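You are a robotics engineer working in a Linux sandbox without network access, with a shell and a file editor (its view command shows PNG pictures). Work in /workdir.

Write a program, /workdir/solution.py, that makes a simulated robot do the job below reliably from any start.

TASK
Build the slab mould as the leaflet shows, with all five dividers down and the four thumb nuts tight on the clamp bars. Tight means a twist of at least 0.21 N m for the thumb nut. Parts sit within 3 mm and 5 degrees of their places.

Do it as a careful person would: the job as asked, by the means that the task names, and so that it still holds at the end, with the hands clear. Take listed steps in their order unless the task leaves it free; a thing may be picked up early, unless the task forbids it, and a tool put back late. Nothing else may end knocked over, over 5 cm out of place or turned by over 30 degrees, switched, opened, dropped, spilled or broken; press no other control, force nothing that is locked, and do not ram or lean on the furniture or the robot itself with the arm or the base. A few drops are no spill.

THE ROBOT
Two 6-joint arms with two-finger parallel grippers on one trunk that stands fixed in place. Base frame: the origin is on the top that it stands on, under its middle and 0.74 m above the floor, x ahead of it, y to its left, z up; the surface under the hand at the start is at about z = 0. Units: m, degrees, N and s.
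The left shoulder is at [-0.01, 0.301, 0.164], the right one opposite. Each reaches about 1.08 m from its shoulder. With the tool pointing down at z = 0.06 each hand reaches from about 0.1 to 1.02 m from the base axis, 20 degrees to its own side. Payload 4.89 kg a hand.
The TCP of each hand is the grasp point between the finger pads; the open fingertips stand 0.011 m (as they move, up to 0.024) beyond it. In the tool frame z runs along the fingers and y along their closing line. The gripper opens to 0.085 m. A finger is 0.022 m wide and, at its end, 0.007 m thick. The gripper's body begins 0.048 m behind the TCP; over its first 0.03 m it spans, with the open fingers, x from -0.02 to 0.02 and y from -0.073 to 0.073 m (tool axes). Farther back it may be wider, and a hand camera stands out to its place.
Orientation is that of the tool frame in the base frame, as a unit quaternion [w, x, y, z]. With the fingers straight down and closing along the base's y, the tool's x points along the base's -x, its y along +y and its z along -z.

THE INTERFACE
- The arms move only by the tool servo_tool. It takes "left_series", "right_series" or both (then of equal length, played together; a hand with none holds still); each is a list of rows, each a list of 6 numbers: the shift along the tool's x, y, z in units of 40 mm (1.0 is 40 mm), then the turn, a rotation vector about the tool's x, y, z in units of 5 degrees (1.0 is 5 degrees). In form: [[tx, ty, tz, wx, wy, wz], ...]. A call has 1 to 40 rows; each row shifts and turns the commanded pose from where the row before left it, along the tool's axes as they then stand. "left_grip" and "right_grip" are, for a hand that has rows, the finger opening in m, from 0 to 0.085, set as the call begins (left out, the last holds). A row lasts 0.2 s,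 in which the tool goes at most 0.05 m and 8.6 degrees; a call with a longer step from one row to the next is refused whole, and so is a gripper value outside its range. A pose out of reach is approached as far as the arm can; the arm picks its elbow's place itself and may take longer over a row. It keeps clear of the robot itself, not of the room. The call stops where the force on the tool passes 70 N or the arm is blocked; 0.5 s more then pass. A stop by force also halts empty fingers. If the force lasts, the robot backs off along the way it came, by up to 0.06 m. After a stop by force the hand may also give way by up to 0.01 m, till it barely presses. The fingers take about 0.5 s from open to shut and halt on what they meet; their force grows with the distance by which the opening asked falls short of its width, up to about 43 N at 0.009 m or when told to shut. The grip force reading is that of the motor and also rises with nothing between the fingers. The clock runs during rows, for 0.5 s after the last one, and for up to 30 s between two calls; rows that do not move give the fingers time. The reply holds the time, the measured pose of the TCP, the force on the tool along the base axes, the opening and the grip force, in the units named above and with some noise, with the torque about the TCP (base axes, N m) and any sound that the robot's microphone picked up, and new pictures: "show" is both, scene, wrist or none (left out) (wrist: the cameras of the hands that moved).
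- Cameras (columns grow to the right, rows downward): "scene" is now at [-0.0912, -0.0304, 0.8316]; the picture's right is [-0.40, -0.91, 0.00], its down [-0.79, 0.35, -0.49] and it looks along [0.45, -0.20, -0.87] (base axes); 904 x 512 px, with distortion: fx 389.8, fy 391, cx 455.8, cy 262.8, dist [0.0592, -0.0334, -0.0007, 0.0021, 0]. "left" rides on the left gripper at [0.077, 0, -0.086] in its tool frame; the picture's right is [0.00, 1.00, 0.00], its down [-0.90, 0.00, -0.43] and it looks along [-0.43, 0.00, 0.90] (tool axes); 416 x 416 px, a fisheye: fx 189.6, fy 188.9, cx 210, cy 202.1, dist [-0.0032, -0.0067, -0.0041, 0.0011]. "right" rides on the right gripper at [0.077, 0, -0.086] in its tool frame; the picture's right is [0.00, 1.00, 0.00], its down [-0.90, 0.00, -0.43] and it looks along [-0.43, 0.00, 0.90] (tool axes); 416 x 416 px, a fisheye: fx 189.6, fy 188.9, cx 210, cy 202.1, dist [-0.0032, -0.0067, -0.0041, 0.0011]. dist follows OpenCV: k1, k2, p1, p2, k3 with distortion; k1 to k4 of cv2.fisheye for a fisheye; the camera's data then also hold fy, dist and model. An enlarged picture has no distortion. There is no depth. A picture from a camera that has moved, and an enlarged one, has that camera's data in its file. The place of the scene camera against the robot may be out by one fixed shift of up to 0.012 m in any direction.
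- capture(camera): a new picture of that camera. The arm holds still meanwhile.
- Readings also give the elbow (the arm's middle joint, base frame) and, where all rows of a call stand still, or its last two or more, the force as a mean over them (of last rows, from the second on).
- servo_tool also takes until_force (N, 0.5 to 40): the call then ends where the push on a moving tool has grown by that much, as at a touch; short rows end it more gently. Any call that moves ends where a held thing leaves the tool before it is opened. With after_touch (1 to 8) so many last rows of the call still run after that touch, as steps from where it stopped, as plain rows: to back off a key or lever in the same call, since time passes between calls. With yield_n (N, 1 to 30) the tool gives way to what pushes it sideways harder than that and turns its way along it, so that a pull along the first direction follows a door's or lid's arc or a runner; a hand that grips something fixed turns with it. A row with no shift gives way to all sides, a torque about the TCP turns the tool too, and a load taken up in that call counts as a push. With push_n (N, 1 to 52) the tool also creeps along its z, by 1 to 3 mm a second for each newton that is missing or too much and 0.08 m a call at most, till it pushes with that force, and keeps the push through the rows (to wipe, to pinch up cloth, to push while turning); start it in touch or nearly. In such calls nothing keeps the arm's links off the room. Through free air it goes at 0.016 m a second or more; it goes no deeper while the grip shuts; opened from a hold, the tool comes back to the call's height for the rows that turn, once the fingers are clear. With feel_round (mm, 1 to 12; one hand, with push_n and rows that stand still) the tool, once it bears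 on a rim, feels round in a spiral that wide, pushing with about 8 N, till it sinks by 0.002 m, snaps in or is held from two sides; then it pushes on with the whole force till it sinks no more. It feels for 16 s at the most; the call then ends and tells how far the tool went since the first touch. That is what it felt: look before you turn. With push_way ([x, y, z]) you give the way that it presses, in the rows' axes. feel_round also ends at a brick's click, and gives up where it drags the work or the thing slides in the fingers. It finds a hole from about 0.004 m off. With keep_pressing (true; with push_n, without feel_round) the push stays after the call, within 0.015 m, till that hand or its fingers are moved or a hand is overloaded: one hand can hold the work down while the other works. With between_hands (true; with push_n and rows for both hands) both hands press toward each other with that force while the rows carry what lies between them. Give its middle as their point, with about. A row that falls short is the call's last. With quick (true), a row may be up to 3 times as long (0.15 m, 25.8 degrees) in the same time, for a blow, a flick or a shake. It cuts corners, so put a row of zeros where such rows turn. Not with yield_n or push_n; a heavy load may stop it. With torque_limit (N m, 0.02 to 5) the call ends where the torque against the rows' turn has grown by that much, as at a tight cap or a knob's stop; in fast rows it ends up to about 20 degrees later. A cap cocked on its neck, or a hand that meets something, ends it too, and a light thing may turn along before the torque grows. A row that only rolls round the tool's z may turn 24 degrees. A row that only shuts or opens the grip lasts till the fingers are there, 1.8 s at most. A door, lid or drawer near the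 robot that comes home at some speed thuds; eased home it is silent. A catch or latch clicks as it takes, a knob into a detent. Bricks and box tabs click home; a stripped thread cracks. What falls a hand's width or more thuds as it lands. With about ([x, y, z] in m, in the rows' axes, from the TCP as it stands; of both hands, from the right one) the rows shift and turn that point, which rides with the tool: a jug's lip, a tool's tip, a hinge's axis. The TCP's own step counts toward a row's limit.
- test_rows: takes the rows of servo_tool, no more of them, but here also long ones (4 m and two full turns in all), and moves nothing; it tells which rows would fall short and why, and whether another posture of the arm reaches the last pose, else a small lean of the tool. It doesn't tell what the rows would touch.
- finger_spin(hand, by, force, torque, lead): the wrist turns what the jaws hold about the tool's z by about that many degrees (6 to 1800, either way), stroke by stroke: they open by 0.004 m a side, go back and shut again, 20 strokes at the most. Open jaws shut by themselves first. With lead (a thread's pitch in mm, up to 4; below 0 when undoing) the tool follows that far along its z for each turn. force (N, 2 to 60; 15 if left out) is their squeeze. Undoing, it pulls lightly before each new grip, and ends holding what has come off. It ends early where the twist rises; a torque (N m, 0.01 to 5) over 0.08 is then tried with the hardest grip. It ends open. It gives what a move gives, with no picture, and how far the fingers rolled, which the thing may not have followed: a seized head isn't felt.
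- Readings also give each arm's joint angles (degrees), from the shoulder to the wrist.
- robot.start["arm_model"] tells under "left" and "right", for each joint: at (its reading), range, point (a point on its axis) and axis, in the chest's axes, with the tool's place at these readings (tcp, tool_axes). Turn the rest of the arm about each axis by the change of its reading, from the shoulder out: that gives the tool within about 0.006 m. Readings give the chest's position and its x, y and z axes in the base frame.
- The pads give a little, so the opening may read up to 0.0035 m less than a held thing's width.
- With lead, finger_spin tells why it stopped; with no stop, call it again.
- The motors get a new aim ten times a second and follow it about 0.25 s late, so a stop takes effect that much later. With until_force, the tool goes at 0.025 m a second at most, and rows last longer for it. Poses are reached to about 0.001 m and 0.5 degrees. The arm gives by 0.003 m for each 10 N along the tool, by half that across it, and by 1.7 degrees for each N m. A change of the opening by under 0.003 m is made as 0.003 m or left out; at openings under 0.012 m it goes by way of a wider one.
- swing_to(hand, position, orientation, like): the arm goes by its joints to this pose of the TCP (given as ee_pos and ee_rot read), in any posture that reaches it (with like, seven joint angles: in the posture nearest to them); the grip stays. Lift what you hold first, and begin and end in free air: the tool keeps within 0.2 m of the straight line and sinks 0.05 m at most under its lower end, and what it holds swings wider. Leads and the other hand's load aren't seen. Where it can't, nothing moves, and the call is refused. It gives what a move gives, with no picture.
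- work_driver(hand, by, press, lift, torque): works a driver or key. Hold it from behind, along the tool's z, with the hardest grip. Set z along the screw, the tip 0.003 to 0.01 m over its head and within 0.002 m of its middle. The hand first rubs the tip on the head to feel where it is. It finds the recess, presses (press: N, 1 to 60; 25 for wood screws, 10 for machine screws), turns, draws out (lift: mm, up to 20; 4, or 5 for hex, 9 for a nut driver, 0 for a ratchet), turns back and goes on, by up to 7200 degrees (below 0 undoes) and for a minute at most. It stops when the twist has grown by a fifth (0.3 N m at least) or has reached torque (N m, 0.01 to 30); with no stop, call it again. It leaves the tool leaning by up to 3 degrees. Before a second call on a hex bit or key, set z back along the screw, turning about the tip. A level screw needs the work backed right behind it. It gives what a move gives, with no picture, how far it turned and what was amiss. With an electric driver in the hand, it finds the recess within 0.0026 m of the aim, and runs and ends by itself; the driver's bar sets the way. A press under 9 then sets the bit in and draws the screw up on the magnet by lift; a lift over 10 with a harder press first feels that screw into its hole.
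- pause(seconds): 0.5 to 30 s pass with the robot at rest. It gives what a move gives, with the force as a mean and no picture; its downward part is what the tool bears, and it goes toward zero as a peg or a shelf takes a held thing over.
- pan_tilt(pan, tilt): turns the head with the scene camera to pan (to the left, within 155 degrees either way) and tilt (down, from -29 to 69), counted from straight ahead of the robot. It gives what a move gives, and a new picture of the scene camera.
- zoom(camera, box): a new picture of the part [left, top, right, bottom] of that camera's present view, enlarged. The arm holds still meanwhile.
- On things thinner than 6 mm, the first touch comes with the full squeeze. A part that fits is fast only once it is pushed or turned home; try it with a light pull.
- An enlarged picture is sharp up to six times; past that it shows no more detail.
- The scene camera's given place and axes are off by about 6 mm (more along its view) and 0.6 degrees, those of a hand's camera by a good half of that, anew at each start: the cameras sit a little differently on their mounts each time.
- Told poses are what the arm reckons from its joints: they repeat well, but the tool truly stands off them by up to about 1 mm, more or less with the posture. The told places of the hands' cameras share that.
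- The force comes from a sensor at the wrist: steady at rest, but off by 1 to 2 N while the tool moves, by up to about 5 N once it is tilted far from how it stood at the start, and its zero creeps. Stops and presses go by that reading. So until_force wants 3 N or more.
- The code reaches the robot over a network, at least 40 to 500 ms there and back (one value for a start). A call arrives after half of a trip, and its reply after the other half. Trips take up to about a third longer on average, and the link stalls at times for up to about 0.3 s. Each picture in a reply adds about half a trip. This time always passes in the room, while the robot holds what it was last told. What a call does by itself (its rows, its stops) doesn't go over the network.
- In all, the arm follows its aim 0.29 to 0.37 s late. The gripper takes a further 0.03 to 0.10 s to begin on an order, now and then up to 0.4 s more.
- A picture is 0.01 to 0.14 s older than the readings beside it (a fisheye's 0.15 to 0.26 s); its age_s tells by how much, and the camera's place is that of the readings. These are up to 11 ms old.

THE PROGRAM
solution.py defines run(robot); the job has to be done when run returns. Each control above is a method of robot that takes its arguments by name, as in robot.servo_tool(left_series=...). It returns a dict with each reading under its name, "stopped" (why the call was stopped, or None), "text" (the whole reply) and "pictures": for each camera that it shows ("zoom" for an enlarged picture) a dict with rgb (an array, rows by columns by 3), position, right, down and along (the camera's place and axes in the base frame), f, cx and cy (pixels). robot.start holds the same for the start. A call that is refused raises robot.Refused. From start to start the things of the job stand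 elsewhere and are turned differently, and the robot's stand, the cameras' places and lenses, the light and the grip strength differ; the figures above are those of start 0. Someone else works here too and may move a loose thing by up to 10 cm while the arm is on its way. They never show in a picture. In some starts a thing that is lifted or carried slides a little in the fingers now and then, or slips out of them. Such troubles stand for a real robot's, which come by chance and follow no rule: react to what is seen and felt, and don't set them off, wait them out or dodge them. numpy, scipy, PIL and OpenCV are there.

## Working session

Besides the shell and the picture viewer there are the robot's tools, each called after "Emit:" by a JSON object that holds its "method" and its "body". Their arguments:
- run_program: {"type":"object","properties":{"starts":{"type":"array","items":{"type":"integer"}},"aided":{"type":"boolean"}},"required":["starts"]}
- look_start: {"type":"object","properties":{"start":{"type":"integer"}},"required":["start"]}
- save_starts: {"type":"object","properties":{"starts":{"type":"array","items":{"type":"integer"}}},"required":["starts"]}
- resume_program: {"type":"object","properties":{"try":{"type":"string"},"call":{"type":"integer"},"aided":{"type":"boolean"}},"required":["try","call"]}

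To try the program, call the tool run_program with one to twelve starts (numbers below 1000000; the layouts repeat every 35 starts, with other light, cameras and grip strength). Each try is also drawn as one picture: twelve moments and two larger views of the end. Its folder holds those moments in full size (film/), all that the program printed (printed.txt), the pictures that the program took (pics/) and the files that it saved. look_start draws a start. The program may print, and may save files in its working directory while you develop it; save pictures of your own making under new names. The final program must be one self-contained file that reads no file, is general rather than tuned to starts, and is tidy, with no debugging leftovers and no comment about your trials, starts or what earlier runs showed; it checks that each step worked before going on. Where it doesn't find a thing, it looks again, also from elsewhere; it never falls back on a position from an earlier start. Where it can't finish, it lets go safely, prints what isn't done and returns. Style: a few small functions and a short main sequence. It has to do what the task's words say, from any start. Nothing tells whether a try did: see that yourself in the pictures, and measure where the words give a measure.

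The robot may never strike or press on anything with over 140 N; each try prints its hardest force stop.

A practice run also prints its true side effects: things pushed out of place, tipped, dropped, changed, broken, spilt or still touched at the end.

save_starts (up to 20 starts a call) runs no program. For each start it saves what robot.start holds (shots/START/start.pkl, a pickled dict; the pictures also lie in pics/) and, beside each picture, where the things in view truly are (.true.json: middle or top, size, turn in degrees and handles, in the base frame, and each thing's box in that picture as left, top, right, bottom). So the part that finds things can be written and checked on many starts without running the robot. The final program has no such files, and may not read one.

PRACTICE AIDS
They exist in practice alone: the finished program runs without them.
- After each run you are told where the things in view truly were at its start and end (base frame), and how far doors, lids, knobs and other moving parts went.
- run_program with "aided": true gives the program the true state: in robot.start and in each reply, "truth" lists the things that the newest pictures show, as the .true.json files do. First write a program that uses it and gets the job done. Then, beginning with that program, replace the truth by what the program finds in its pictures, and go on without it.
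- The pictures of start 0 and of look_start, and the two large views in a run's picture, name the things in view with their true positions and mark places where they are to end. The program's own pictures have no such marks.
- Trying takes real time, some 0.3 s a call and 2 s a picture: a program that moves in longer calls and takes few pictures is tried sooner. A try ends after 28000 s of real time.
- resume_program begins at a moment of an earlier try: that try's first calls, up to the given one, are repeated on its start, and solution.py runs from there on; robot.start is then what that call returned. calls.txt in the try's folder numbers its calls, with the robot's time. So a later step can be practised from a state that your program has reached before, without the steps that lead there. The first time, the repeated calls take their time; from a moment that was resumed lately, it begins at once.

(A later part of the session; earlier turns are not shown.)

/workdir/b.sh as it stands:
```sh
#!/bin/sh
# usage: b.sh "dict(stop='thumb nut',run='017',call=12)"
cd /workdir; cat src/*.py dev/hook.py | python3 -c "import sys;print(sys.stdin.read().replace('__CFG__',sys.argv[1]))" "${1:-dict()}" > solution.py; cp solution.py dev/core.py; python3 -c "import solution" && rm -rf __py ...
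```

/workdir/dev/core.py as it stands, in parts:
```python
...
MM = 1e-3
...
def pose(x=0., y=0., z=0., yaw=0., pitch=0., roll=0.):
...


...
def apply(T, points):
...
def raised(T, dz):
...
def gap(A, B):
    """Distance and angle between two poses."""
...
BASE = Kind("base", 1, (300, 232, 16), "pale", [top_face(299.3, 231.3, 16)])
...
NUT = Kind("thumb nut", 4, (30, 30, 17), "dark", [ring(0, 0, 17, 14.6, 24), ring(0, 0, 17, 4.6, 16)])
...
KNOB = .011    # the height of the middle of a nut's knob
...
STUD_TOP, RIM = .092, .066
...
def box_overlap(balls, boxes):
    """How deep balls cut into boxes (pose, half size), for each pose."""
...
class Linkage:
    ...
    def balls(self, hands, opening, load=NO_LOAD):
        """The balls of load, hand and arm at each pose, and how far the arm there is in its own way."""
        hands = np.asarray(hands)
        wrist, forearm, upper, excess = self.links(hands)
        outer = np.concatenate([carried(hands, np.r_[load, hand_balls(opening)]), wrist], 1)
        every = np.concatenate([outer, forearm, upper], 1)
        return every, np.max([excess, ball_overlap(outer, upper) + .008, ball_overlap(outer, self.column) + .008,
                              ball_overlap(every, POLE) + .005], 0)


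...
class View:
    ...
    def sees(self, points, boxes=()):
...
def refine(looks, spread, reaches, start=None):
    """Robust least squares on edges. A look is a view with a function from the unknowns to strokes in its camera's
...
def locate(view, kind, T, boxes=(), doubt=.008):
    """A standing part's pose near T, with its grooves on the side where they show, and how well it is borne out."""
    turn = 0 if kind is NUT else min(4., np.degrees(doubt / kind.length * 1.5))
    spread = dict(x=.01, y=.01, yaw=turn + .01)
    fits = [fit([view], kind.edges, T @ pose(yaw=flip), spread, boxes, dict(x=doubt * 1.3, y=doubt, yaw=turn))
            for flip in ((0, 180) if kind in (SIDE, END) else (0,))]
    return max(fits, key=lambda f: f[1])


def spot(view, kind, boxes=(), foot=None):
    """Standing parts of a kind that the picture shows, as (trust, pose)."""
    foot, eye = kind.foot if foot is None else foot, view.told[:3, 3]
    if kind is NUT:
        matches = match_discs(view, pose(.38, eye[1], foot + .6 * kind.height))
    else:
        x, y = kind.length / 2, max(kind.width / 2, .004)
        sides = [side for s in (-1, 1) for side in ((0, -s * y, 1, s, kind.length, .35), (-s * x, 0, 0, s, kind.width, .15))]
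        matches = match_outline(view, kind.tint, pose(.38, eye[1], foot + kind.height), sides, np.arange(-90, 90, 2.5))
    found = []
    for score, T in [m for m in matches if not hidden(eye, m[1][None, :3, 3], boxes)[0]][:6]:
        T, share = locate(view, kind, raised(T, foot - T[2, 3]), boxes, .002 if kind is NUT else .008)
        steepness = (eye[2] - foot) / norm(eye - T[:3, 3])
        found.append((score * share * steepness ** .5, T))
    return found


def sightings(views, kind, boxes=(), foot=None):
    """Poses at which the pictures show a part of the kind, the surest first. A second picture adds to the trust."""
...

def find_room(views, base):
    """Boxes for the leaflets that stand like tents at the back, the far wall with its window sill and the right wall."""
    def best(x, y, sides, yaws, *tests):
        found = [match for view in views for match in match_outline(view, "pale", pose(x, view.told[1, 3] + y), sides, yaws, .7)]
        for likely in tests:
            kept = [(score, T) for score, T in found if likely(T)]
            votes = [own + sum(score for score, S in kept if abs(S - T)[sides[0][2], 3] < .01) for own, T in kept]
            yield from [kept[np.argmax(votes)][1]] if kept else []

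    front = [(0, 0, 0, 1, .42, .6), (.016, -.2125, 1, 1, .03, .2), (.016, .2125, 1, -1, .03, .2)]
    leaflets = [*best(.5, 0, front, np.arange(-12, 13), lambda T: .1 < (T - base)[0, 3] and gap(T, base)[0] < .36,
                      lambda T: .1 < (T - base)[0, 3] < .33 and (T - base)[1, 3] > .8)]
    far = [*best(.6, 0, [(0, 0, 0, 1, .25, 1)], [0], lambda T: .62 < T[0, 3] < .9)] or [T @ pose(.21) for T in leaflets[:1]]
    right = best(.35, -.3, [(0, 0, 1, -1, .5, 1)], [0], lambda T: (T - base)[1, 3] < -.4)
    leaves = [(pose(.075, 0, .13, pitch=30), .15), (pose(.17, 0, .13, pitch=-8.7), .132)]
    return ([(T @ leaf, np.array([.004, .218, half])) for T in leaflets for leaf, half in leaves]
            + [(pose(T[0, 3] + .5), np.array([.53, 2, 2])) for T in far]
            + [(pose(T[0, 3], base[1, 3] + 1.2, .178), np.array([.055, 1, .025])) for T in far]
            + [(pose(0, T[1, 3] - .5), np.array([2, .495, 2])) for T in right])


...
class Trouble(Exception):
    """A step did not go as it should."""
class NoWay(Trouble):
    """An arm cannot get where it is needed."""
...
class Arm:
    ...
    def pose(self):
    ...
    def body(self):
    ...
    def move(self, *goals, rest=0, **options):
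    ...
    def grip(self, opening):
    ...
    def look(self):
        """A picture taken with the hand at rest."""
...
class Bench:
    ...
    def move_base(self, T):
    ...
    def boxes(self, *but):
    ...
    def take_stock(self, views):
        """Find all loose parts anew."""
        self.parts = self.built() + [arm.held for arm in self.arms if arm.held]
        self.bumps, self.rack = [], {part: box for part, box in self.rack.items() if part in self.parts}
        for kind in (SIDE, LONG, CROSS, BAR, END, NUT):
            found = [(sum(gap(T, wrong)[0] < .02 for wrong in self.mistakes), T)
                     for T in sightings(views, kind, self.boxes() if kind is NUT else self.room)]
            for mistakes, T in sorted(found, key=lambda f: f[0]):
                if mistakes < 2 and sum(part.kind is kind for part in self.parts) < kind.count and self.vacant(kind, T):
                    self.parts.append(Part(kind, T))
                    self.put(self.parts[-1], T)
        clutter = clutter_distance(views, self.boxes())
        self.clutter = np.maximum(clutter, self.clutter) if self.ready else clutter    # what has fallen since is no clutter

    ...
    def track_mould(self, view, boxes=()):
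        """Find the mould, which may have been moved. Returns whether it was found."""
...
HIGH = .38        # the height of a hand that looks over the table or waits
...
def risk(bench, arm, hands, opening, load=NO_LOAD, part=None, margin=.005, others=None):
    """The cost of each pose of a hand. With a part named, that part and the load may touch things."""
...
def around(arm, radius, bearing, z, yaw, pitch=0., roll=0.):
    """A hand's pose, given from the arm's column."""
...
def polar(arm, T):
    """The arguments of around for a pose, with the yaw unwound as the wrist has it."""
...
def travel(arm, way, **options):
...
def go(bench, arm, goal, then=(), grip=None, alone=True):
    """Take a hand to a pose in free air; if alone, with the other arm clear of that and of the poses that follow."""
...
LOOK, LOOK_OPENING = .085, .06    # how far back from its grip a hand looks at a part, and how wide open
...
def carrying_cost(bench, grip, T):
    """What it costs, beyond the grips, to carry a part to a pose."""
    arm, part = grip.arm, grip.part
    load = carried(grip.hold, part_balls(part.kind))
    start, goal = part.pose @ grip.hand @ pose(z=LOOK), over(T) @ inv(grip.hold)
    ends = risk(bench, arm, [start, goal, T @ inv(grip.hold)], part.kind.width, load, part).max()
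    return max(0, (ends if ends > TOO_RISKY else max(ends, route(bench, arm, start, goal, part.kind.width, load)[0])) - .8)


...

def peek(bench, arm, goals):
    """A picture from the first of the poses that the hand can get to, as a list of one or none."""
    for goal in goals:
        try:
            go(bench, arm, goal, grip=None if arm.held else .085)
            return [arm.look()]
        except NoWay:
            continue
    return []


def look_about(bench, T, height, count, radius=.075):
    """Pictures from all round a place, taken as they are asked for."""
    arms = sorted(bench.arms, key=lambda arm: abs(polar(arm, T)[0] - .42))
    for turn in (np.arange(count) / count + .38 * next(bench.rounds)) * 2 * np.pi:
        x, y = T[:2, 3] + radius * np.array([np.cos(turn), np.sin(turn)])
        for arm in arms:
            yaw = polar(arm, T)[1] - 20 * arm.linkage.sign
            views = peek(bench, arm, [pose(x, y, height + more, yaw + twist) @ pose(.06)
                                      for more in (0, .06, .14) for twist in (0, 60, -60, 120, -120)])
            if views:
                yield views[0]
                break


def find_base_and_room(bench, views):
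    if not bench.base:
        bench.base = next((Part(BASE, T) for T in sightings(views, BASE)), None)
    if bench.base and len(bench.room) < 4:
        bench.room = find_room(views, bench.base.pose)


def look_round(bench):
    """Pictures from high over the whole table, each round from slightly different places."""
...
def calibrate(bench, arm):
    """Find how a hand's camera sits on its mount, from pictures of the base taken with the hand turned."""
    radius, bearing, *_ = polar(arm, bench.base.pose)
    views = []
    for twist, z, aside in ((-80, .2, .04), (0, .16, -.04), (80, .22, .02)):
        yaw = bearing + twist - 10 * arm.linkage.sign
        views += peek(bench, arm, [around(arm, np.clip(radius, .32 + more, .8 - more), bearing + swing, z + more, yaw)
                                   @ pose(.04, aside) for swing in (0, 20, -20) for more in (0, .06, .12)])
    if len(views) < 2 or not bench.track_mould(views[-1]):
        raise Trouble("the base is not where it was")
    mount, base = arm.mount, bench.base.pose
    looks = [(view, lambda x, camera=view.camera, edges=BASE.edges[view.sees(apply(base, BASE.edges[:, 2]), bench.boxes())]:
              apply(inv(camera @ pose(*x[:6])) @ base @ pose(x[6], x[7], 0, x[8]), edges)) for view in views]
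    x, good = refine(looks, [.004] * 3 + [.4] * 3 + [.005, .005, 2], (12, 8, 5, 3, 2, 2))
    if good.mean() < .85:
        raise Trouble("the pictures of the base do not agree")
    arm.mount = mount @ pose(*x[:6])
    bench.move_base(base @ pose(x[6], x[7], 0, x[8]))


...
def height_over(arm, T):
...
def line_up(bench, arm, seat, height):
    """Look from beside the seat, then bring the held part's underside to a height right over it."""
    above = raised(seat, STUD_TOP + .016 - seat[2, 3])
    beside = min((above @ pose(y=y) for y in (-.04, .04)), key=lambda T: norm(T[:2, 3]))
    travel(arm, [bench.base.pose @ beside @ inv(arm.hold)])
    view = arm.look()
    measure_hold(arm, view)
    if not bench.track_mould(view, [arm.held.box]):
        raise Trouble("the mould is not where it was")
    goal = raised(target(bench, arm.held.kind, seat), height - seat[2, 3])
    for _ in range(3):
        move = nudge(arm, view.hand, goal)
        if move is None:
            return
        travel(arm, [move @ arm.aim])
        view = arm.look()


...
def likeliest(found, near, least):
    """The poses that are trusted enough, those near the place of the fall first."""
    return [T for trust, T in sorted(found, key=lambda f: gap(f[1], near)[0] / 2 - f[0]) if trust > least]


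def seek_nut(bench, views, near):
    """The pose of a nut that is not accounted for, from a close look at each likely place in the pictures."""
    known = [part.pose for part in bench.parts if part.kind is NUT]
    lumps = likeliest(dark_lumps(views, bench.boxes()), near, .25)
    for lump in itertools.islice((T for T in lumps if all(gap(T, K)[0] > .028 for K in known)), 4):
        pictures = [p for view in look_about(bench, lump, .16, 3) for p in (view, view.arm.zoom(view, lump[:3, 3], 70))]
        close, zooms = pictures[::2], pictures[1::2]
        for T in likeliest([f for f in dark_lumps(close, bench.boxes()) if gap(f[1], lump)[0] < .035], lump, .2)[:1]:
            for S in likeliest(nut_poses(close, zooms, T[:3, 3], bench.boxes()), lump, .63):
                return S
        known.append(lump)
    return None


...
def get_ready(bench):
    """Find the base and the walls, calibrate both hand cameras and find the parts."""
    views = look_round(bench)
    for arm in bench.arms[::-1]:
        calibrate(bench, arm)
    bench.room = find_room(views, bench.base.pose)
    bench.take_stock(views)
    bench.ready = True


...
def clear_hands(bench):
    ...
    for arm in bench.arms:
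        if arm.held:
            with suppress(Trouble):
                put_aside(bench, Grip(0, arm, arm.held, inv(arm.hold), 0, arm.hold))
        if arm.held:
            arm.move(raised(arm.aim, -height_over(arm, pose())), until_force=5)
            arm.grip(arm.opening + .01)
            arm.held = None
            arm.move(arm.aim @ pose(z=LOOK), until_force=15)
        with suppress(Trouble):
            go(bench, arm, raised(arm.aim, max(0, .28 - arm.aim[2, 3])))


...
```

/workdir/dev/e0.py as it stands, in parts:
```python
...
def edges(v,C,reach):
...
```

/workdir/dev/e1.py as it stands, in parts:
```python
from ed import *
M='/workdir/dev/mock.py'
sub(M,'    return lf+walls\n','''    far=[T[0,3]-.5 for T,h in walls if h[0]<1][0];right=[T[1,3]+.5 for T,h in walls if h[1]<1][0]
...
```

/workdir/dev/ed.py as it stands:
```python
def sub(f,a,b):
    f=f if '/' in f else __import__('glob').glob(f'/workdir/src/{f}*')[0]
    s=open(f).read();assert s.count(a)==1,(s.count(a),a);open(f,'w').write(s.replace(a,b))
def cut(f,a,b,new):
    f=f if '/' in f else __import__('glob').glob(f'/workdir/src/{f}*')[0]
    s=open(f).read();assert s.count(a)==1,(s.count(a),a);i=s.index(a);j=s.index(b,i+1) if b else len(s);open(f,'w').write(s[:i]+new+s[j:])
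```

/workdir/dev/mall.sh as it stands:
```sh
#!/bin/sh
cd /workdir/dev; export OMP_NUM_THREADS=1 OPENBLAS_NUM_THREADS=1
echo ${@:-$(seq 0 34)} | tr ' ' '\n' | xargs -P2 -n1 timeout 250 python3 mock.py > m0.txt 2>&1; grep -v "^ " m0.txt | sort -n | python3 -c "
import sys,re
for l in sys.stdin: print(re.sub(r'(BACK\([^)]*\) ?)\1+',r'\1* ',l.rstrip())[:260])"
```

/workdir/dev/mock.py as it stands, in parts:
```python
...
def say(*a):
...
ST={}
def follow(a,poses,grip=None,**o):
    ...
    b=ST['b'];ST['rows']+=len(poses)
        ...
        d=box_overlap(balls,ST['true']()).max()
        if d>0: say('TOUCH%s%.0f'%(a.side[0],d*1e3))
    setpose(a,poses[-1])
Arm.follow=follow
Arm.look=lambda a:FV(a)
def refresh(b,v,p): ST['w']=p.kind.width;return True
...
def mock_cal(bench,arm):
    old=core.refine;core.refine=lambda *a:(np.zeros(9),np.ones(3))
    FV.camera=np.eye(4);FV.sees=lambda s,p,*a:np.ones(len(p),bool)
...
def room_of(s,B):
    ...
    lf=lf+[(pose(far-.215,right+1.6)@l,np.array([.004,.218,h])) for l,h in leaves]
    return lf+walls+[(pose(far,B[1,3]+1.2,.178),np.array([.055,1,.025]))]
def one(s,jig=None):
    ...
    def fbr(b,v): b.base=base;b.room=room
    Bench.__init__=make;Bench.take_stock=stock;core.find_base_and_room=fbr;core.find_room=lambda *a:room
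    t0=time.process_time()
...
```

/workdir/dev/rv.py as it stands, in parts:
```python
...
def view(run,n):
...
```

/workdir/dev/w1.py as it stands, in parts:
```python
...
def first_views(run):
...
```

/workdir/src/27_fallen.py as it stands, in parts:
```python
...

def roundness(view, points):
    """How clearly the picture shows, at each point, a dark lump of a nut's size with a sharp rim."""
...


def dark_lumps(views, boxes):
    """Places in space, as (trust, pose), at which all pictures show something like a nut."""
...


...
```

```bash
cd /workdir/dev && grep -h "cands\|found" ../runs/036_start67/o.txt | cut -c1-190 | head -70; cat f1.py
```

```text
      cands 0.32[236. -42.  97.] t0 0.30[236. -55. 101.] t0 0.28[461. -97.  97.] t0 0.27[236. -56. 101.] t0 0.26[704. 386.  21.] t0
      cands 0.13[678. 383.   9.] t0 0.00[722. 380.   9.] t0
      cands 0.55[ 510. -794.    9.] t0 0.33[292. 556.   9.] t0 0.32[293. 559.   9.] t0 0.30[ 336. -223.   33.] t0 0.28[ 335. -228.   57.] t0
      cands 0.23[ 292. -154.   49.] t0 0.21[ 292. -156.   49.] t0 0.13[ 281. -184.   25.] t0
      cands 0.40[ 278. -149.   56.] t89 0.36[ 279. -147.   57.] t89 0.35[ 286. -142.   52.] t90 0.34[ 289. -159.   49.] t94 0.33[ 296. -142.   55.] t92
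      cands 0.22[ 337. -226.   53.] t0 0.21[ 337. -226.   45.] t0 0.15[ 317. -216.   17.] t0
      cands 0.33[ 335. -210.   49.] t91 0.30[ 332. -215.   59.] t91 0.27[ 337. -211.   44.] t90 0.27[ 323. -225.   56.] t87 0.27[ 334. -229.   50.] t90
      cands
      cands
      cands 0.34[711. 386.  13.] t0 0.33[236. -42.  97.] t0 0.30[465. -99.  93.] t0 0.29[703. 374.  21.] t0 0.28[238. -55. 101.] t0
      cands
      cands 0.57[ 511. -793.    9.] t0 0.56[ 512. -794.    9.] t0 0.33[292. 553.  13.] t0 0.32[295. 549.  17.] t0 0.31[289. 550.  17.] t0
      cands 0.21[ 261. -147.   45.] t0 0.19[ 291. -155.   49.] t0 0.19[ 293. -155.   45.] t0
      cands 0.32[ 261. -154.   38.] t94 0.32[ 274. -150.   42.] t92 0.31[ 270. -137.   41.] t91 0.31[ 273. -147.   46.] t92 0.31[ 264. -137.   43.] t89
      cands
      cands 0.22[ 348. -169.   53.] t0 0.20[ 348. -169.   57.] t0 0.18[ 378. -171.   33.] t0 0.15[ 328. -160.   17.] t0 0.11[ 318. -158.   45.] t0
      cands 0.35[ 348. -157.   54.] t89 0.33[ 354. -175.   51.] t88 0.32[ 345. -158.   53.] t90 0.32[ 348. -175.   53.] t89 0.30[ 337. -164.   52.] t90
      cands 0.47[ 513. -798.    9.] t0 0.46[ 514. -797.    9.] t0 0.46[ 506. -798.   21.] t0
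      cands 0.65[ 510. -798.    0.] t2 0.50[ 510. -798.   22.] t177 0.42[ 523. -803.   17.] t88 0.40[ 516. -812.   13.] t89 0.40[ 506. -797.    8.] t92
      found thumb nut [30. 30. 17.] False [510.5 -798.0 0.5 | 152.2 1.9 0.0]
      cands 0.49[236. -49.  97.] t0 0.33[235. -57. 101.] t0 0.30[ 465. -103.   93.] t0 0.30[ 462. -105.   93.] t0 0.29[ 462. -101.   93.] t0
      cands 0.16[246.  57.  57.] t0 0.16[261.  55.  21.] t0 0.16[250.  52.  45.] t0 0.15[246.  58.  53.] t0 0.07[236.  54.  53.] t0
      cands 0.31[ 404. -186.   53.] t0 0.31[ 404. -185.   57.] t0 0.30[ 405. -185.   53.] t0 0.14[ 401. -195.   77.] t0 0.14[ 398. -206.   49.] t0
      cands 0.38[ 409. -189.   49.] t90 0.34[ 395. -178.   60.] t91 0.34[ 403. -185.   43.] t1 0.33[ 398. -176.   57.] t90 0.32[ 410. -173.   55.] t89
      cands 0.19[706. 381.  13.] t0
      cands 0.39[ 422. -300.   97.] t0 0.37[ 422. -303.   97.] t0 0.31[292. 554.  13.] t0 0.31[ 272. -211.   25.] t0 0.30[282. 701.  65.] t0
      cands 0.20[ 291. -158.   49.] t0 0.19[ 291. -156.   45.] t0
      cands 0.39[ 278. -150.   58.] t89 0.36[ 291. -161.   35.] t91 0.33[ 299. -144.   36.] t90 0.29[ 300. -148.   41.] t89 0.28[ 276. -155.   53.] t90
      cands 0.19[ 276. -209.   57.] t0 0.11[ 269. -232.   45.] t0
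      cands 0.23[ 333. -227.   57.] t0 0.23[ 334. -225.   49.] t0 0.19[ 303. -213.   29.] t0 0.18[ 315. -214.   17.] t0
      cands 0.38[ 338. -211.   43.] t90 0.36[ 332. -230.   51.] t86 0.34[ 332. -212.   49.] t92 0.31[ 326. -215.   51.] t89 0.29[ 331. -229.   47.] t91
      cands
      cands 0.39[ 461. -123.   89.] t0 0.34[ 249. -199.   33.] t0 0.33[ 249. -201.   37.] t0 0.33[ 250. -199.   29.] t0 0.33[232. -69.  89.] t0
      cands 0.16[ 238. -207.   17.] t0
      cands 0.17[ 306. -214.   29.] t0 0.14[ 307. -215.   37.] t0
      cands 0.26[ 257. -142.   29.] t0 0.25[ 258. -142.   17.] t0
      cands 0.38[ 261. -129.   22.] t91 0.37[ 267. -136.   23.] t91 0.33[ 258. -141.   37.] t177 0.32[ 271. -144.   19.] t89 0.32[ 260. -133.   23.] t88
      cands 0.27[ 275. -212.   53.] t0 0.27[ 276. -211.   53.] t0 0.26[ 277. -211.   49.] t0 0.26[ 306. -211.   29.] t0 0.24[ 305. -213.   29.] t0
      cands 0.39[ 266. -204.   54.] t93 0.35[ 266. -218.   60.] t89 0.34[ 264. -206.   53.] t91 0.34[ 279. -219.   56.] t91 0.33[ 286. -208.   58.] t91
      cands 0.36[ 424. -301.   97.] t0 0.35[293. 555.  13.] t0 0.34[293. 554.   9.] t0 0.34[291. 554.  13.] t0 0.30[297. 706.  61.] t0
      cands 0.22[ 277. -212.   53.] t0 0.22[ 246. -205.   49.] t0
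      cands 0.30[ 265. -203.   59.] t92 0.27[ 277. -219.   43.] t90 0.27[ 284. -216.   60.] t88 0.26[ 277. -212.   66.] t179 0.26[ 271. -200.   58.] t91
      cands 0.20[ 292. -156.   49.] t0 0.19[ 292. -158.   45.] t0
      cands 0.19[ 224. -219.   45.] t0
      cands 0.19[ 381. -259.   33.] t0 0.13[ 372. -230.   17.] t0 0.12[ 388. -213.   17.] t0
      cands 0.47[233. -51.  97.] t0 0.33[236. -57. 101.] t0 0.31[ 461. -103.   93.] t0 0.30[708. 375.  17.] t0 0.28[706. 372.  17.] t0
      cands 0.19[261.  54.  21.] t0 0.16[254.  53.  41.] t0 0.15[264.  58.  13.] t0 0.11[277.  60.   9.] t0 0.09[290.  49.  29.] t0
      cands
from drops import *
import sys,time,core
D=drops()
for i in range(30):
    run,name,n0,ns=D[i]
    if 'nut' not in name: continue
    t=true_of(*D[i]);V=[view(run,n) for n in ns];b=V[-1][0];V=[v for _,_,v in V]
    t0=time.time();F=sorted(dark_lumps(V,b.boxes()),key=lambda f:-f[0]);K=[]
    for s,T in F:
        if all(gap(T,S)[0]>.025 for S in [S for _,S in K]+[p.pose for p in b.parts if p.kind is NUT]): K.append((s,T))
    print(i,t['tilt'],*['%.2f%s'%(s,((T[:3,3]-t['centre'])*1e3).round()) for s,T in K[:4]],'%.1fs'%(time.time()-t0))
```

```bash
cd /workdir && rm -rf src_bak2 && cp -r src src_bak2 && cd dev && python3 - <<'E'
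from ed import *
# right wall always there
sub('25','''    right = best(.35, -.3, [(0, 0, 1, -1, .5, 1)], [0], lambda T: (T - base)[1, 3] < -.4)
''','''    right = [*best(.35, -.3, [(0, 0, 1, -1, .5, 1)], [0], lambda T: (T - base)[1, 3] < -.4)] or [pose(y=-.5) @ base]
''')
sub('25','''    """Boxes for the leaflets that stand like tents at the back, the far wall with its window sill and the right wall."""''',
'''    """Boxes for the leaflets that stand like tents at the back, the far wall with its window sill and, last, the
    right wall. A wall that does not show is taken to be close by."""''')
cut('45','def peek','def look_about','''def peek(bench, arm, goals):
    """A picture from the first of the poses that leaves the arm some room, as a list of one or none."""
    for goal, cost in zip(goals, risk(bench, arm, goals, .085, arm.load, margin=.025)):
        with suppress(NoWay):
            if cost < .85:
                go(bench, arm, goal, grip=None if arm.held else .085)
                return [arm.look()]
    return []


''')
sub('45','len(bench.room) < 4','len(bench.room) < 5')
cut('45','''    find_base_and_room(bench, views)
    for x, y in ((.34''','    if not bench.base:\n        raise','''    for x, y in zip(itertools.cycle((.35, .47)), np.arange(shift - .12, -1.2, -.15)):
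        find_base_and_room(bench, views)
        end = bench.room[-1][0][1, 3] + .62 if bench.room else -.42
        if y > end - .15 * (1 + bench.ready):
            views += peek(bench, right, [pose(x + more, max(y, end), HIGH) for more in (0, .08, -.08)])
''')
sub('45','''    if len(views) < 2 or not bench.track_mould(views[-1]):
        raise Trouble("the base is not where it was")
    mount, base = arm.mount, bench.base.pose
''','''    mount, base = arm.mount, next(iter(sightings(views, BASE)), bench.base.pose)
    bench.move_base(base)
    if len(views) < 2:
        raise NoWay(f"the {arm.side} hand cannot look at the base")
''')
# nuts
sub('35','''            found = [(sum(gap(T, wrong)[0] < .02 for wrong in self.mistakes), T)
                     for T in sightings(views, kind, self.boxes() if kind is NUT else self.room)]
''','''            found = [(sum(gap(T, wrong)[0] < .02 for wrong in self.mistakes), T)
                     for T in (standing_nuts(views, self.boxes()) if kind is NUT else sightings(views, kind, self.room))]
''')
s=open('/workdir/src/27_fallen.py').read();i=s.index('def roundness');j=s.index('def dark_lumps');r=s[i:j]
open('/workdir/src/27_fallen.py','w').write(s[:i]+s[j:])
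sub('25','def find_room',r+'''def standing_nuts(views, boxes):
    """Sightings of nuts that two pictures bear out as round, as shadows and dark gaps are not."""
    def borne_out(T):
        points = apply(T, list(itertools.product((0, -.002, .002), (0, -.002, .002), [KNOB])))
        return sum(sorted(roundness(view, points).max() for view in views if view.sees(points[:1], boxes)[0])[-2:]) > .82
    return filter(borne_out, sightings(views, NUT, boxes))


def find_room''')
sub('55','key=lambda f: gap(f[1], near)[0] / 2 - f[0])','key=lambda f: min(gap(f[1], near)[0] / 2, .1) - f[0])')
sub('55','lump, .63)','lump, .55)')
# line_up
sub('50','''    above = raised(seat, STUD_TOP + .016 - seat[2, 3])
    beside = min((above @ pose(y=y) for y in (-.04, .04)), key=lambda T: norm(T[:2, 3]))
    travel(arm, [bench.base.pose @ beside @ inv(arm.hold)])
''','''    above = raised(seat, STUD_TOP + .016 - seat[2, 3])
    places = sorted((above @ pose(y=y) for y in (-.04, .04)), key=lambda T: norm(T[:2, 3])) + [above]
    hands = bench.base.pose @ places @ inv(arm.hold)
    costs = np.maximum(risk(bench, arm, hands, arm.opening, arm.load, arm.held, others=arm.other.body()), 1)
    travel(arm, [hands[np.argmin(costs + [0, .1, 1])]])
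''')
sub('40','''    ends = risk(bench, arm, [start, goal, T @ inv(grip.hold)], part.kind.width, load, part).max()
''','''    ends = risk(bench, arm, [goal, T @ inv(grip.hold)] + [start] * (not arm.held), part.kind.width, load, part).max()
''')
sub('60','''            arm.move(raised(arm.aim, -height_over(arm, pose())), until_force=5)
            arm.grip(arm.opening + .01)
            arm.held = None
            arm.move(arm.aim @ pose(z=LOOK), until_force=15)
''','''            with suppress(Trouble):
                go(bench, arm, around(arm, .4, *polar(arm, arm.aim)[1:]))
            arm.move(raised(arm.aim, -height_over(arm, pose())), until_force=5)
            arm.grip(arm.opening + .01)
            arm.held = None
            arm.move(arm.aim @ pose(z=LOOK), until_force=15)
''')
sub('15','''        return every, np.max(''','''        every[:, -8:-6, 3] += 3 * MM    # the shoulder passes low over the table
        return every, np.max(''')
E
cd .. && ./b.sh && cd dev && cat > q5.py <<'E'
from rv import *
import glob,core
for run in '036_start35 036_start36 036_start38 036_start41 036_start45 036_start67 027_start7 027_start22 026_start27 034_start20'.split():
    groups=[];cur=None
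    for l in open(f'/workdir/runs/{run}/o.txt'):
        if l.startswith('> calibrate'): cur=[];groups.append([cur,''])
        elif l.startswith('  mount'): groups[-1][1]=l.strip();cur=None
        elif l.startswith(('>','=====')): cur=None
        elif cur is not None and 'LOOK' in l: cur.append(int(l.split()[1]))
    for ns,old in groups[:2]:
        V=[view(run,n) for n in ns];b,arm=V[0][:2];views=[v for _,_,v in V]
        S=sightings(views,BASE);base=S[0]
        looks = [(view, lambda x, camera=view.camera, edges=BASE.edges[view.sees(apply(base, BASE.edges[:, 2]), b.boxes(b.base))]:
              apply(inv(camera @ pose(*x[:6])) @ base @ pose(x[6], x[7], 0, x[8]), edges)) for view in views]
        x, good = refine(looks, [.004] * 3 + [.4] * 3 + [.005, .005, 2], (12, 8, 5, 3, 2, 2))
        print(run,arm.side,len(ns),len(S),['%.2f'%max([t for t,_ in spot(v,BASE)]+[0]) for v in views],'%.2f'%good.mean(),e6(pose(*x[:6])),e6(base@pose(x[6],x[7],0,x[8])),'\n     old',old)
E
python3 q5.py
```

```text
Traceback (most recent call last):
  File "/workdir/dev/q5.py", line 12, in <module>
    S=sightings(views,BASE);base=S[0]
                                 ~^^^
IndexError: list index out of range
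```

```bash
cd /workdir/dev && sed -i 's/base=S\[0\]/base=(S+[b.base.pose])[0]/' q5.py && python3 q5.py
```

```text
036_start35 right 3 0 ['0.00', '0.00', '0.42'] 1.00 [0.3 4.3 -10.6 | -0.4 0.2 -0.1] [321.2 -245.0 0.0 | -81.8 0.0 0.0] 
     old 
036_start35 right 3 0 ['0.00', '0.00', '0.38'] 1.00 [1.1 4.0 -10.8 | -0.4 0.2 -0.1] [321.2 -244.9 0.0 | -81.8 0.0 0.0] 
     old 
036_start36 right 3 1 ['0.66', '0.37', '0.81'] 0.99 [-0.1 3.2 -7.2 | -0.2 0.3 -0.1] [303.0 -258.5 0.0 | -0.2 0.0 0.0] 
     old mount [-0.3 2.8 -7.2 | -0.1 0.3 -0.1] [303.1 -258.6 0.0 | -0.3 0.0 0.0]
036_start36 left 3 1 ['0.47', '0.58', '0.48'] 1.00 [1.7 -1.0 4.3 | -0.0 -0.0 -0.0] [302.9 -258.5 0.0 | -0.6 0.0 0.0] 
     old mount [1.7 -1.1 4.6 | -0.2 0.0 -0.1] [303.1 -258.5 0.0 | -0.4 0.0 0.0]
036_start38 right 3 1 ['0.91', '0.91', '0.95'] 1.00 [-3.7 4.1 2.5 | 0.0 -0.4 0.3] [268.5 -12.2 0.0 | -90.5 0.0 0.0] 
     old mount [-3.8 4.2 2.5 | 0.1 -0.3 0.3] [268.6 -12.3 0.0 | -90.5 0.0 0.0]
036_start38 left 3 1 ['0.95', '0.82', '0.95'] 1.00 [1.3 -0.2 2.2 | 0.0 -0.3 -0.4] [267.9 -13.0 0.0 | -90.6 0.0 0.0] 
     old mount [1.3 0.0 2.5 | -0.2 -0.3 -0.3] [268.0 -12.9 0.0 | -90.4 0.0 0.0]
036_start41 right 3 1 ['0.95', '0.82', '0.96'] 1.00 [1.3 0.7 -2.3 | 0.0 0.1 0.4] [300.1 -175.0 0.0 | -11.9 0.0 0.0] 
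     old mount [1.4 0.0 -2.4 | 0.0 0.1 0.3] [300.2 -175.1 0.0 | -11.9 0.0 0.0]
036_start41 left 3 1 ['0.50', '0.47', '0.55'] 1.00 [0.0 -2.2 3.1 | 0.3 0.2 -0.0] [300.4 -174.7 0.0 | -12.1 0.0 0.0] 
     old mount [-0.2 -2.1 3.2 | 0.1 0.4 -0.0] [300.5 -174.6 0.0 | -11.8 0.0 0.0]
036_start45 right 3 1 ['0.61', '0.35', '0.64'] 1.00 [1.8 4.4 -6.7 | 0.1 0.1 -0.3] [318.4 -456.1 0.0 | -90.0 0.0 0.0] 
     old mount [1.4 4.6 -6.7 | 0.2 0.1 -0.2] [318.5 -456.1 0.0 | -90.0 0.0 0.0]
036_start45 left 3 1 ['0.78', '0.42', '0.61'] 0.99 [4.7 0.9 -5.9 | -0.2 0.1 0.2] [318.7 -456.0 0.0 | -90.1 0.0 0.0] 
     old mount [5.0 0.3 -5.8 | -0.3 0.1 0.0] [319.0 -456.1 0.0 | -90.0 0.0 0.0]
036_start67 right 3 1 ['0.80', '0.65', '0.87'] 1.00 [2.4 -2.0 -2.4 | -0.2 0.4 -0.2] [286.7 -452.4 0.0 | -5.2 0.0 0.0] 
     old mount [2.5 -1.8 -2.3 | -0.1 0.4 -0.2] [286.9 -452.3 0.0 | -5.2 0.0 0.0]
036_start67 left 3 1 ['0.86', '0.71', '0.86'] 1.00 [0.8 1.5 -0.8 | -0.1 0.1 -0.0] [287.1 -450.9 0.0 | -5.4 0.0 0.0] 
     old mount [0.8 1.8 -0.9 | -0.2 0.2 -0.0] [287.3 -451.0 0.0 | -5.3 0.0 0.0]
027_start7 right 3 1 ['0.95', '0.90', '0.95'] 1.00 [3.7 1.2 -1.2 | -0.5 0.2 0.2] [315.0 -151.6 0.0 | 87.5 0.0 0.0] 
     old mount [3.8 1.2 -1.1 | -0.5 0.1 0.2] [315.1 -151.6 0.0 | 87.5 0.0 0.0]
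027_start7 left 3 1 ['0.88', '0.77', '0.84'] 1.00 [3.0 1.3 -4.7 | 0.2 0.0 -0.2] [315.0 -152.2 0.0 | 87.2 0.0 0.0] 
     old mount [2.9 1.3 -4.6 | 0.0 0.1 -0.3] [315.2 -152.3 0.0 | 87.3 0.0 0.0]
027_start22 right 3 1 ['0.96', '0.96', '0.96'] 1.00 [-0.8 0.9 -0.2 | -0.4 0.1 0.2] [309.3 -60.1 0.0 | -4.8 0.0 0.0] 
     old mount [-1.2 0.5 -0.3 | -0.3 0.1 0.1] [309.5 -60.3 0.0 | -4.8 0.0 0.0]
027_start22 left 3 1 ['0.95', '0.92', '0.96'] 1.00 [2.1 2.2 -0.2 | -0.2 0.0 -0.1] [309.4 -60.4 0.0 | -5.1 0.0 0.0] 
     old mount [2.1 2.2 -0.1 | -0.4 0.1 -0.1] [309.6 -60.4 0.0 | -4.9 0.0 0.0]
026_start27 right 3 1 ['0.93', '0.90', '0.93'] 0.98 [2.7 2.8 -0.4 | -0.1 0.1 0.2] [365.4 -348.5 0.0 | -90.5 0.0 0.0] 
     old mount [2.5 2.8 -0.2 | -0.1 0.2 0.2] [365.4 -348.4 0.0 | -90.5 0.0 0.0]
026_start27 left 3 1 ['0.55', '0.47', '0.52'] 0.99 [-0.9 3.4 5.8 | -0.0 0.1 -0.2] [364.6 -348.7 0.0 | -90.8 0.0 0.0] 
     old mount [-0.6 3.4 6.0 | -0.3 0.1 -0.2] [364.7 -348.6 0.0 | -90.5 0.0 0.0]
034_start20 right 3 1 ['0.71', '0.54', '0.81'] 1.00 [1.2 0.2 0.5 | 0.1 -0.1 -0.0] [250.8 -358.3 0.0 | -87.8 0.0 0.0] 
     old mount [1.0 0.2 0.6 | 0.1 -0.1 -0.0] [250.9 -358.4 0.0 | -87.8 0.0 0.0]
034_start20 left 3 1 ['0.82', '0.78', '0.84'] 1.00 [-2.1 -1.0 -1.3 | -0.4 0.2 0.2] [250.9 -358.2 0.0 | -87.6 0.0 0.0] 
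     old mount [-2.1 -1.1 -1.4 | -0.5 0.2 0.2] [250.9 -358.2 0.0 | -87.5 0.0 0.0]
```

```bash
cd /workdir/dev && cat > q6.py <<'E'
from w1 import *
for run in '036_start35 036_start36 036_start45'.split():
    V=first_views(run)
    print(run,*['%s%.2f'%(v.arm.side[0],max([t for t,_ in spot(v,BASE)]+[0])) for v in V])
print(['%.2f'%max([t for t,_ in spot(view('036_start35',n)[2],BASE)]+[0]) for n in (22,24,26)])
E
python3 q6.py; python3 - <<'E'
from ed import *
sub('25','''    spread = dict(x=.01, y=.01, yaw=turn + .01)
''','''    spread = dict(x=.01, y=.01, yaw=turn + .01)
    if kind is BASE:    # it has to be found before the cameras are calibrated
        spread["z"] = .008
''')
sub('25','''        found.append((score * share * steepness ** .5, T))''','''        found.append((score * share * steepness ** .5, raised(T, foot - T[2, 3])))''')
E
cd ..; ./b.sh; cd dev; python3 q6.py
```

```text
036_start35 l0.72 r0.53 l0.53 l0.60 l0.00 l0.00 r0.54 r0.69 r0.51 r0.51
036_start36 l0.84 r0.69 l0.81 l0.48 l0.00 l0.00 r0.76 r0.82 r0.77 r0.48
036_start45 l0.00 r0.76 l0.44 l0.00 l0.00 l0.00 r0.73 r0.92 r0.51 r0.50
['0.00', '0.00', '0.42']
036_start35 l0.92 r0.70 l0.83 l0.67 l0.00 l0.00 r0.89 r0.92 r0.90 r0.67
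036_start36 l0.85 r0.69 l0.81 l0.48 l0.00 l0.00 r0.94 r0.95 r0.82 r0.50
036_start45 l0.00 r0.97 l0.44 l0.00 l0.00 l0.00 r0.74 r0.92 r0.95 r0.93
['0.00', '0.00', '0.46']
```

```bash
cd /workdir/dev && python3 - <<'E'
from ed import *
sub('45','''    mount, base = arm.mount, next(iter(sightings(views, BASE)), bench.base.pose)
    bench.move_base(base)
    if len(views) < 2:
        raise NoWay(f"the {arm.side} hand cannot look at the base")
''','''    if len(views) < 2:
        raise NoWay(f"the {arm.side} hand cannot look at the base")
    mount, base = arm.mount, bench.base.pose
''')
sub('60','''    views = look_round(bench)
    for arm in''','''    views = look_round(bench)
    bench.move_base(next(iter(sightings(views, BASE)), bench.base.pose))
    for arm in''')
sub('/workdir/dev/mock.py',"core.find_room=lambda *a:room","core.find_room=lambda *a:room;core.sightings=lambda *a:[]")
sub('/workdir/dev/mock.py',"    return lf+walls+[(pose(far,B[1,3]+1.2,.178),np.array([.055,1,.025]))]","    return lf+[(pose(far,B[1,3]+1.2,.178),np.array([.055,1,.025]))]+sorted(walls,key=lambda w:w[1][0])")
sub('/workdir/dev/mock.py',"        if d>0: say('TOUCH%s%.0f'%(a.side[0],d*1e3))\n","        if d>0: say('TOUCH%s%.0f'%(a.side[0],d*1e3))\n        d=a.linkage.balls(poses,a.opening)[1].max()\n        if d>.001: say('OWN%s%.0f'%(a.side[0],d*1e3))\n")
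sub('/workdir/dev/mock.py',"    old=core.refine;core.refine=lambda *a:(np.zeros(9),np.ones(3))","    old=core.refine;core.refine=lambda *a:(len(a[0])<3 and say('CAL%d'%len(a[0])),(np.zeros(9),np.ones(3)))[1]")
E
cd ..; ./b.sh; time dev/mall.sh
```

```text
0 OK  cpu45 rows769 SLIDEl0.2 [0, 0] 15
1 OK  cpu40 rows849 SLIDEr0.2 [0, 60] -30 SETr0.9 nut
2 OK  cpu5 rows792
3 OK  cpu9 rows889 TOUCHr0 TOUCHr0 SETr5.2 bar
4 OK  cpu93 rows934 SLIDEr0.1 [60, 0] 15 eL1.8 SETr0.1 nut SLIDEr0.1 [-45, 180] -45 SETr0.6 nut nR1.6
5 OK  cpu25 rows925 SETr0.1 nut SLIDEl0.2 [60, 0] 0 SLIDEl0.2 [0, 120] 0 SETr0.8 nut nR2.6
6 OK  cpu22 rows915 SLIDEl0.2 [30, 20] 15 SETr0.6 nut SETl0.8 nut
7 OK  cpu11 rows869 SLIDEl0.8 [15, 0] 0 SETr1.9 bar SETr0.8 nut
8 OK  cpu10 rows851 SETr0.1 nut SLIDEr0.3 [45, 0] 0 sL1.6
9 OK  cpu9 rows894 SLIDEl0.3 [-15, 100] 30 SETr3.6 bar
10 OK  cpu7 rows897 sL2.3 SLIDEr0.3 [15, 40] 0 SLIDEr0.9 [0, 260] 0
11 OK  cpu6 rows801 bR2.0
12 OK  cpu8 rows937 SETl0.1 nut SLIDEr0.2 [30, 0] 0 SETr2.3 bar TOUCHr0
13 OK  cpu6 rows802 bR1.8
14 OK  cpu24 rows816 SLIDEr0.2 [15, 20] -15 SETr1.8 bar
15 OK  cpu14 rows944 SLIDEr0.2 [45, 20] 0 SETr1.7 bar
16 OK  cpu31 rows859 SLIDEr0.1 [0, 160] 0
17 OK  cpu17 rows854 bR1.9 SETr0.8 nut
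18 OK  cpu5 rows787 SLIDEr0.3 [30, 0] 0 bR1.7
19 OK  cpu16 rows805 SETr0.6 nut
20 OK  cpu21 rows1075 SLIDEl0.2 [0, 20] 15 SETr0.2 board SLIDEr0.6 [-30, 100] 30 sL2.5 SLIDEl0.2 [0, 80] 15 lR1.9 bR1.7 SETr3.4 bar
21 OK  cpu23 rows799 TOUCHr2 TOUCHr3 SLIDEl0.2 [15, 20] 0 SETr0.9 nut
22 OK  cpu43 rows792 bR2.8 SETr0.7 nut
23 OK  cpu12 rows874 SLIDEl0.2 [30, 60] 0 SETr5.0 bar
24 OK  cpu12 rows843
25 OK  cpu6 rows809 SETr2.0 bar
26 OK  cpu40 rows1091 SETr0.4 nut SLIDEl1.0 [75, 20] 0 sL1.7 SETr0.1 nut SLIDEr0.3 [0, 280] 0 bR1.7
27 OK  cpu19 rows862 SLIDEr0.3 [-15, -20] 15 SETr1.8 bar
28 OK  cpu17 rows786 SETr1.7 bar
29 OK  cpu9 rows861 bR2.4 SETr0.6 nut
30 OK  cpu9 rows921 SLIDEr0.2 [15, -20] 0 bR2.6
31 OK  cpu27 rows800 SLIDEr0.2 [15, 40] -30 SETr0.6 nut
32 OK  cpu48 rows963 SLIDEl0.3 [45, 40] 0 eL1.8 SLIDEr0.1 [0, 220] -15 SETr0.6 nut
33 OK  cpu7 rows878 bR1.6 SETr1.9 bar SETr0.7 nut
34 OK  cpu69 rows1093 SLIDEr0.2 [-30, 40] -30 sL2.0 SLIDEl0.2 [15, 40] 0 lR1.9 nR2.0 SETr0.1 nut
real	6m58.594s
user	12m40.340s
sys	0m16.295s
```

```bash
cd /workdir/dev && python3 - <<'E'
from ed import *
sub('/workdir/dev/mock.py',"say('TOUCH%s%.0f'%(a.side[0],d*1e3))","say('TOUCH%s%.0f'%(a.side[0],d*1e3),*([e6(poses[-1]),[(i,j) for i in range(19) for j,x in enumerate(ST['true']()) if box_overlap(balls[:,i:i+1],[x]).max()>0]] if V else []))")
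E
python3 mock.py -v 21 | cut -c1-170 | head -20
```

```text
TOUCHr2 [348.2 -440.6 380.0 | 0.0 0.0 0.0] [(11, 0)]
TOUCHr3 [350.0 -120.0 380.0 | 0.0 0.0 0.0] [(11, 0)]
  ! the right arm has no free way
  ! the right arm has no free way
  ! the right arm has no free way
  ! the right arm has no free way
plan 0.4 slot1 turn0 grip 0.2 left side board[335.0 125.0 0.0 | 179.0 0.0 0.0] hand[0.0 0.0 53.0 | 180.0 0.0 0.0] o40
SLIDEl0.2 [15, 20] 0
plan 0.5 slot0 turn0 grip 0.2 left side board[288.0 33.0 0.0 | -10.0 0.0 0.0] hand[0.0 0.0 53.0 | 0.0 0.0 0.0] o40
plan 0.4 slot0 turn0 grip 0.2 left end board[400.0 190.0 0.0 | -1.0 0.0 0.0] hand[0.0 0.0 53.0 | 0.0 0.0 0.0] o26
plan 0.5 slot1 turn0 grip 0.2 left end board[301.0 258.0 0.0 | -173.0 0.0 0.0] hand[0.0 0.0 53.0 | 180.0 0.0 0.0] o26
plan 0.9 slot1 turn0 grip 0.6 left long divider[326.0 -388.0 6.0 | 2.0 0.0 0.0] hand[0.0 0.0 47.0 | 0.0 0.0 0.0] o17
plan 0.8 slot0 turn0 grip 0.6 right long divider[327.0 -421.0 6.0 | 2.0 0.0 0.0] hand[0.0 0.0 47.0 | 0.0 0.0 0.0] o17
plan 0.8 slot0 turn0 grip 0.6 right cross divider[328.0 -454.0 6.0 | 2.0 0.0 0.0] hand[0.0 0.0 47.0 | 0.0 0.0 0.0] o17
plan 0.9 slot2 turn0 grip 0.6 right cross divider[330.0 -487.0 6.0 | 2.0 0.0 0.0] hand[0.0 0.0 47.0 | 0.0 0.0 0.0] o17
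plan 0.9 slot1 turn0 grip 0.6 right cross divider[331.0 -520.0 6.0 | 2.0 0.0 0.0] hand[0.0 0.0 47.0 | 0.0 0.0 0.0] o17
plan 0.4 slot1 turn180 grip 0.1 right clamp bar[553.0 -537.0 0.0 | 150.0 0.0 0.0] hand[0.0 0.0 27.5 | 180.0 0.0 0.0] o38
plan 1.1 slot0 turn0 grip 0.8 right clamp bar[239.0 -576.0 0.0 | 2.0 0.0 0.0] hand[3.5 0.0 28.9 | 0.0 12.0 0.0] o38
plan 0.4 slot2 turn20 grip 0.1 right thumb nut[488.0 -414.0 0.0 | 149.0 0.0 0.0] hand[0.0 0.0 29.0 | -165.0 0.0 0.0] o44
plan 0.5 slot3 turn340 grip 0.1 left thumb nut[532.0 117.0 0.0 | -89.0 0.0 0.0] hand[0.0 0.0 29.0 | 75.0 0.0 0.0] o44
```

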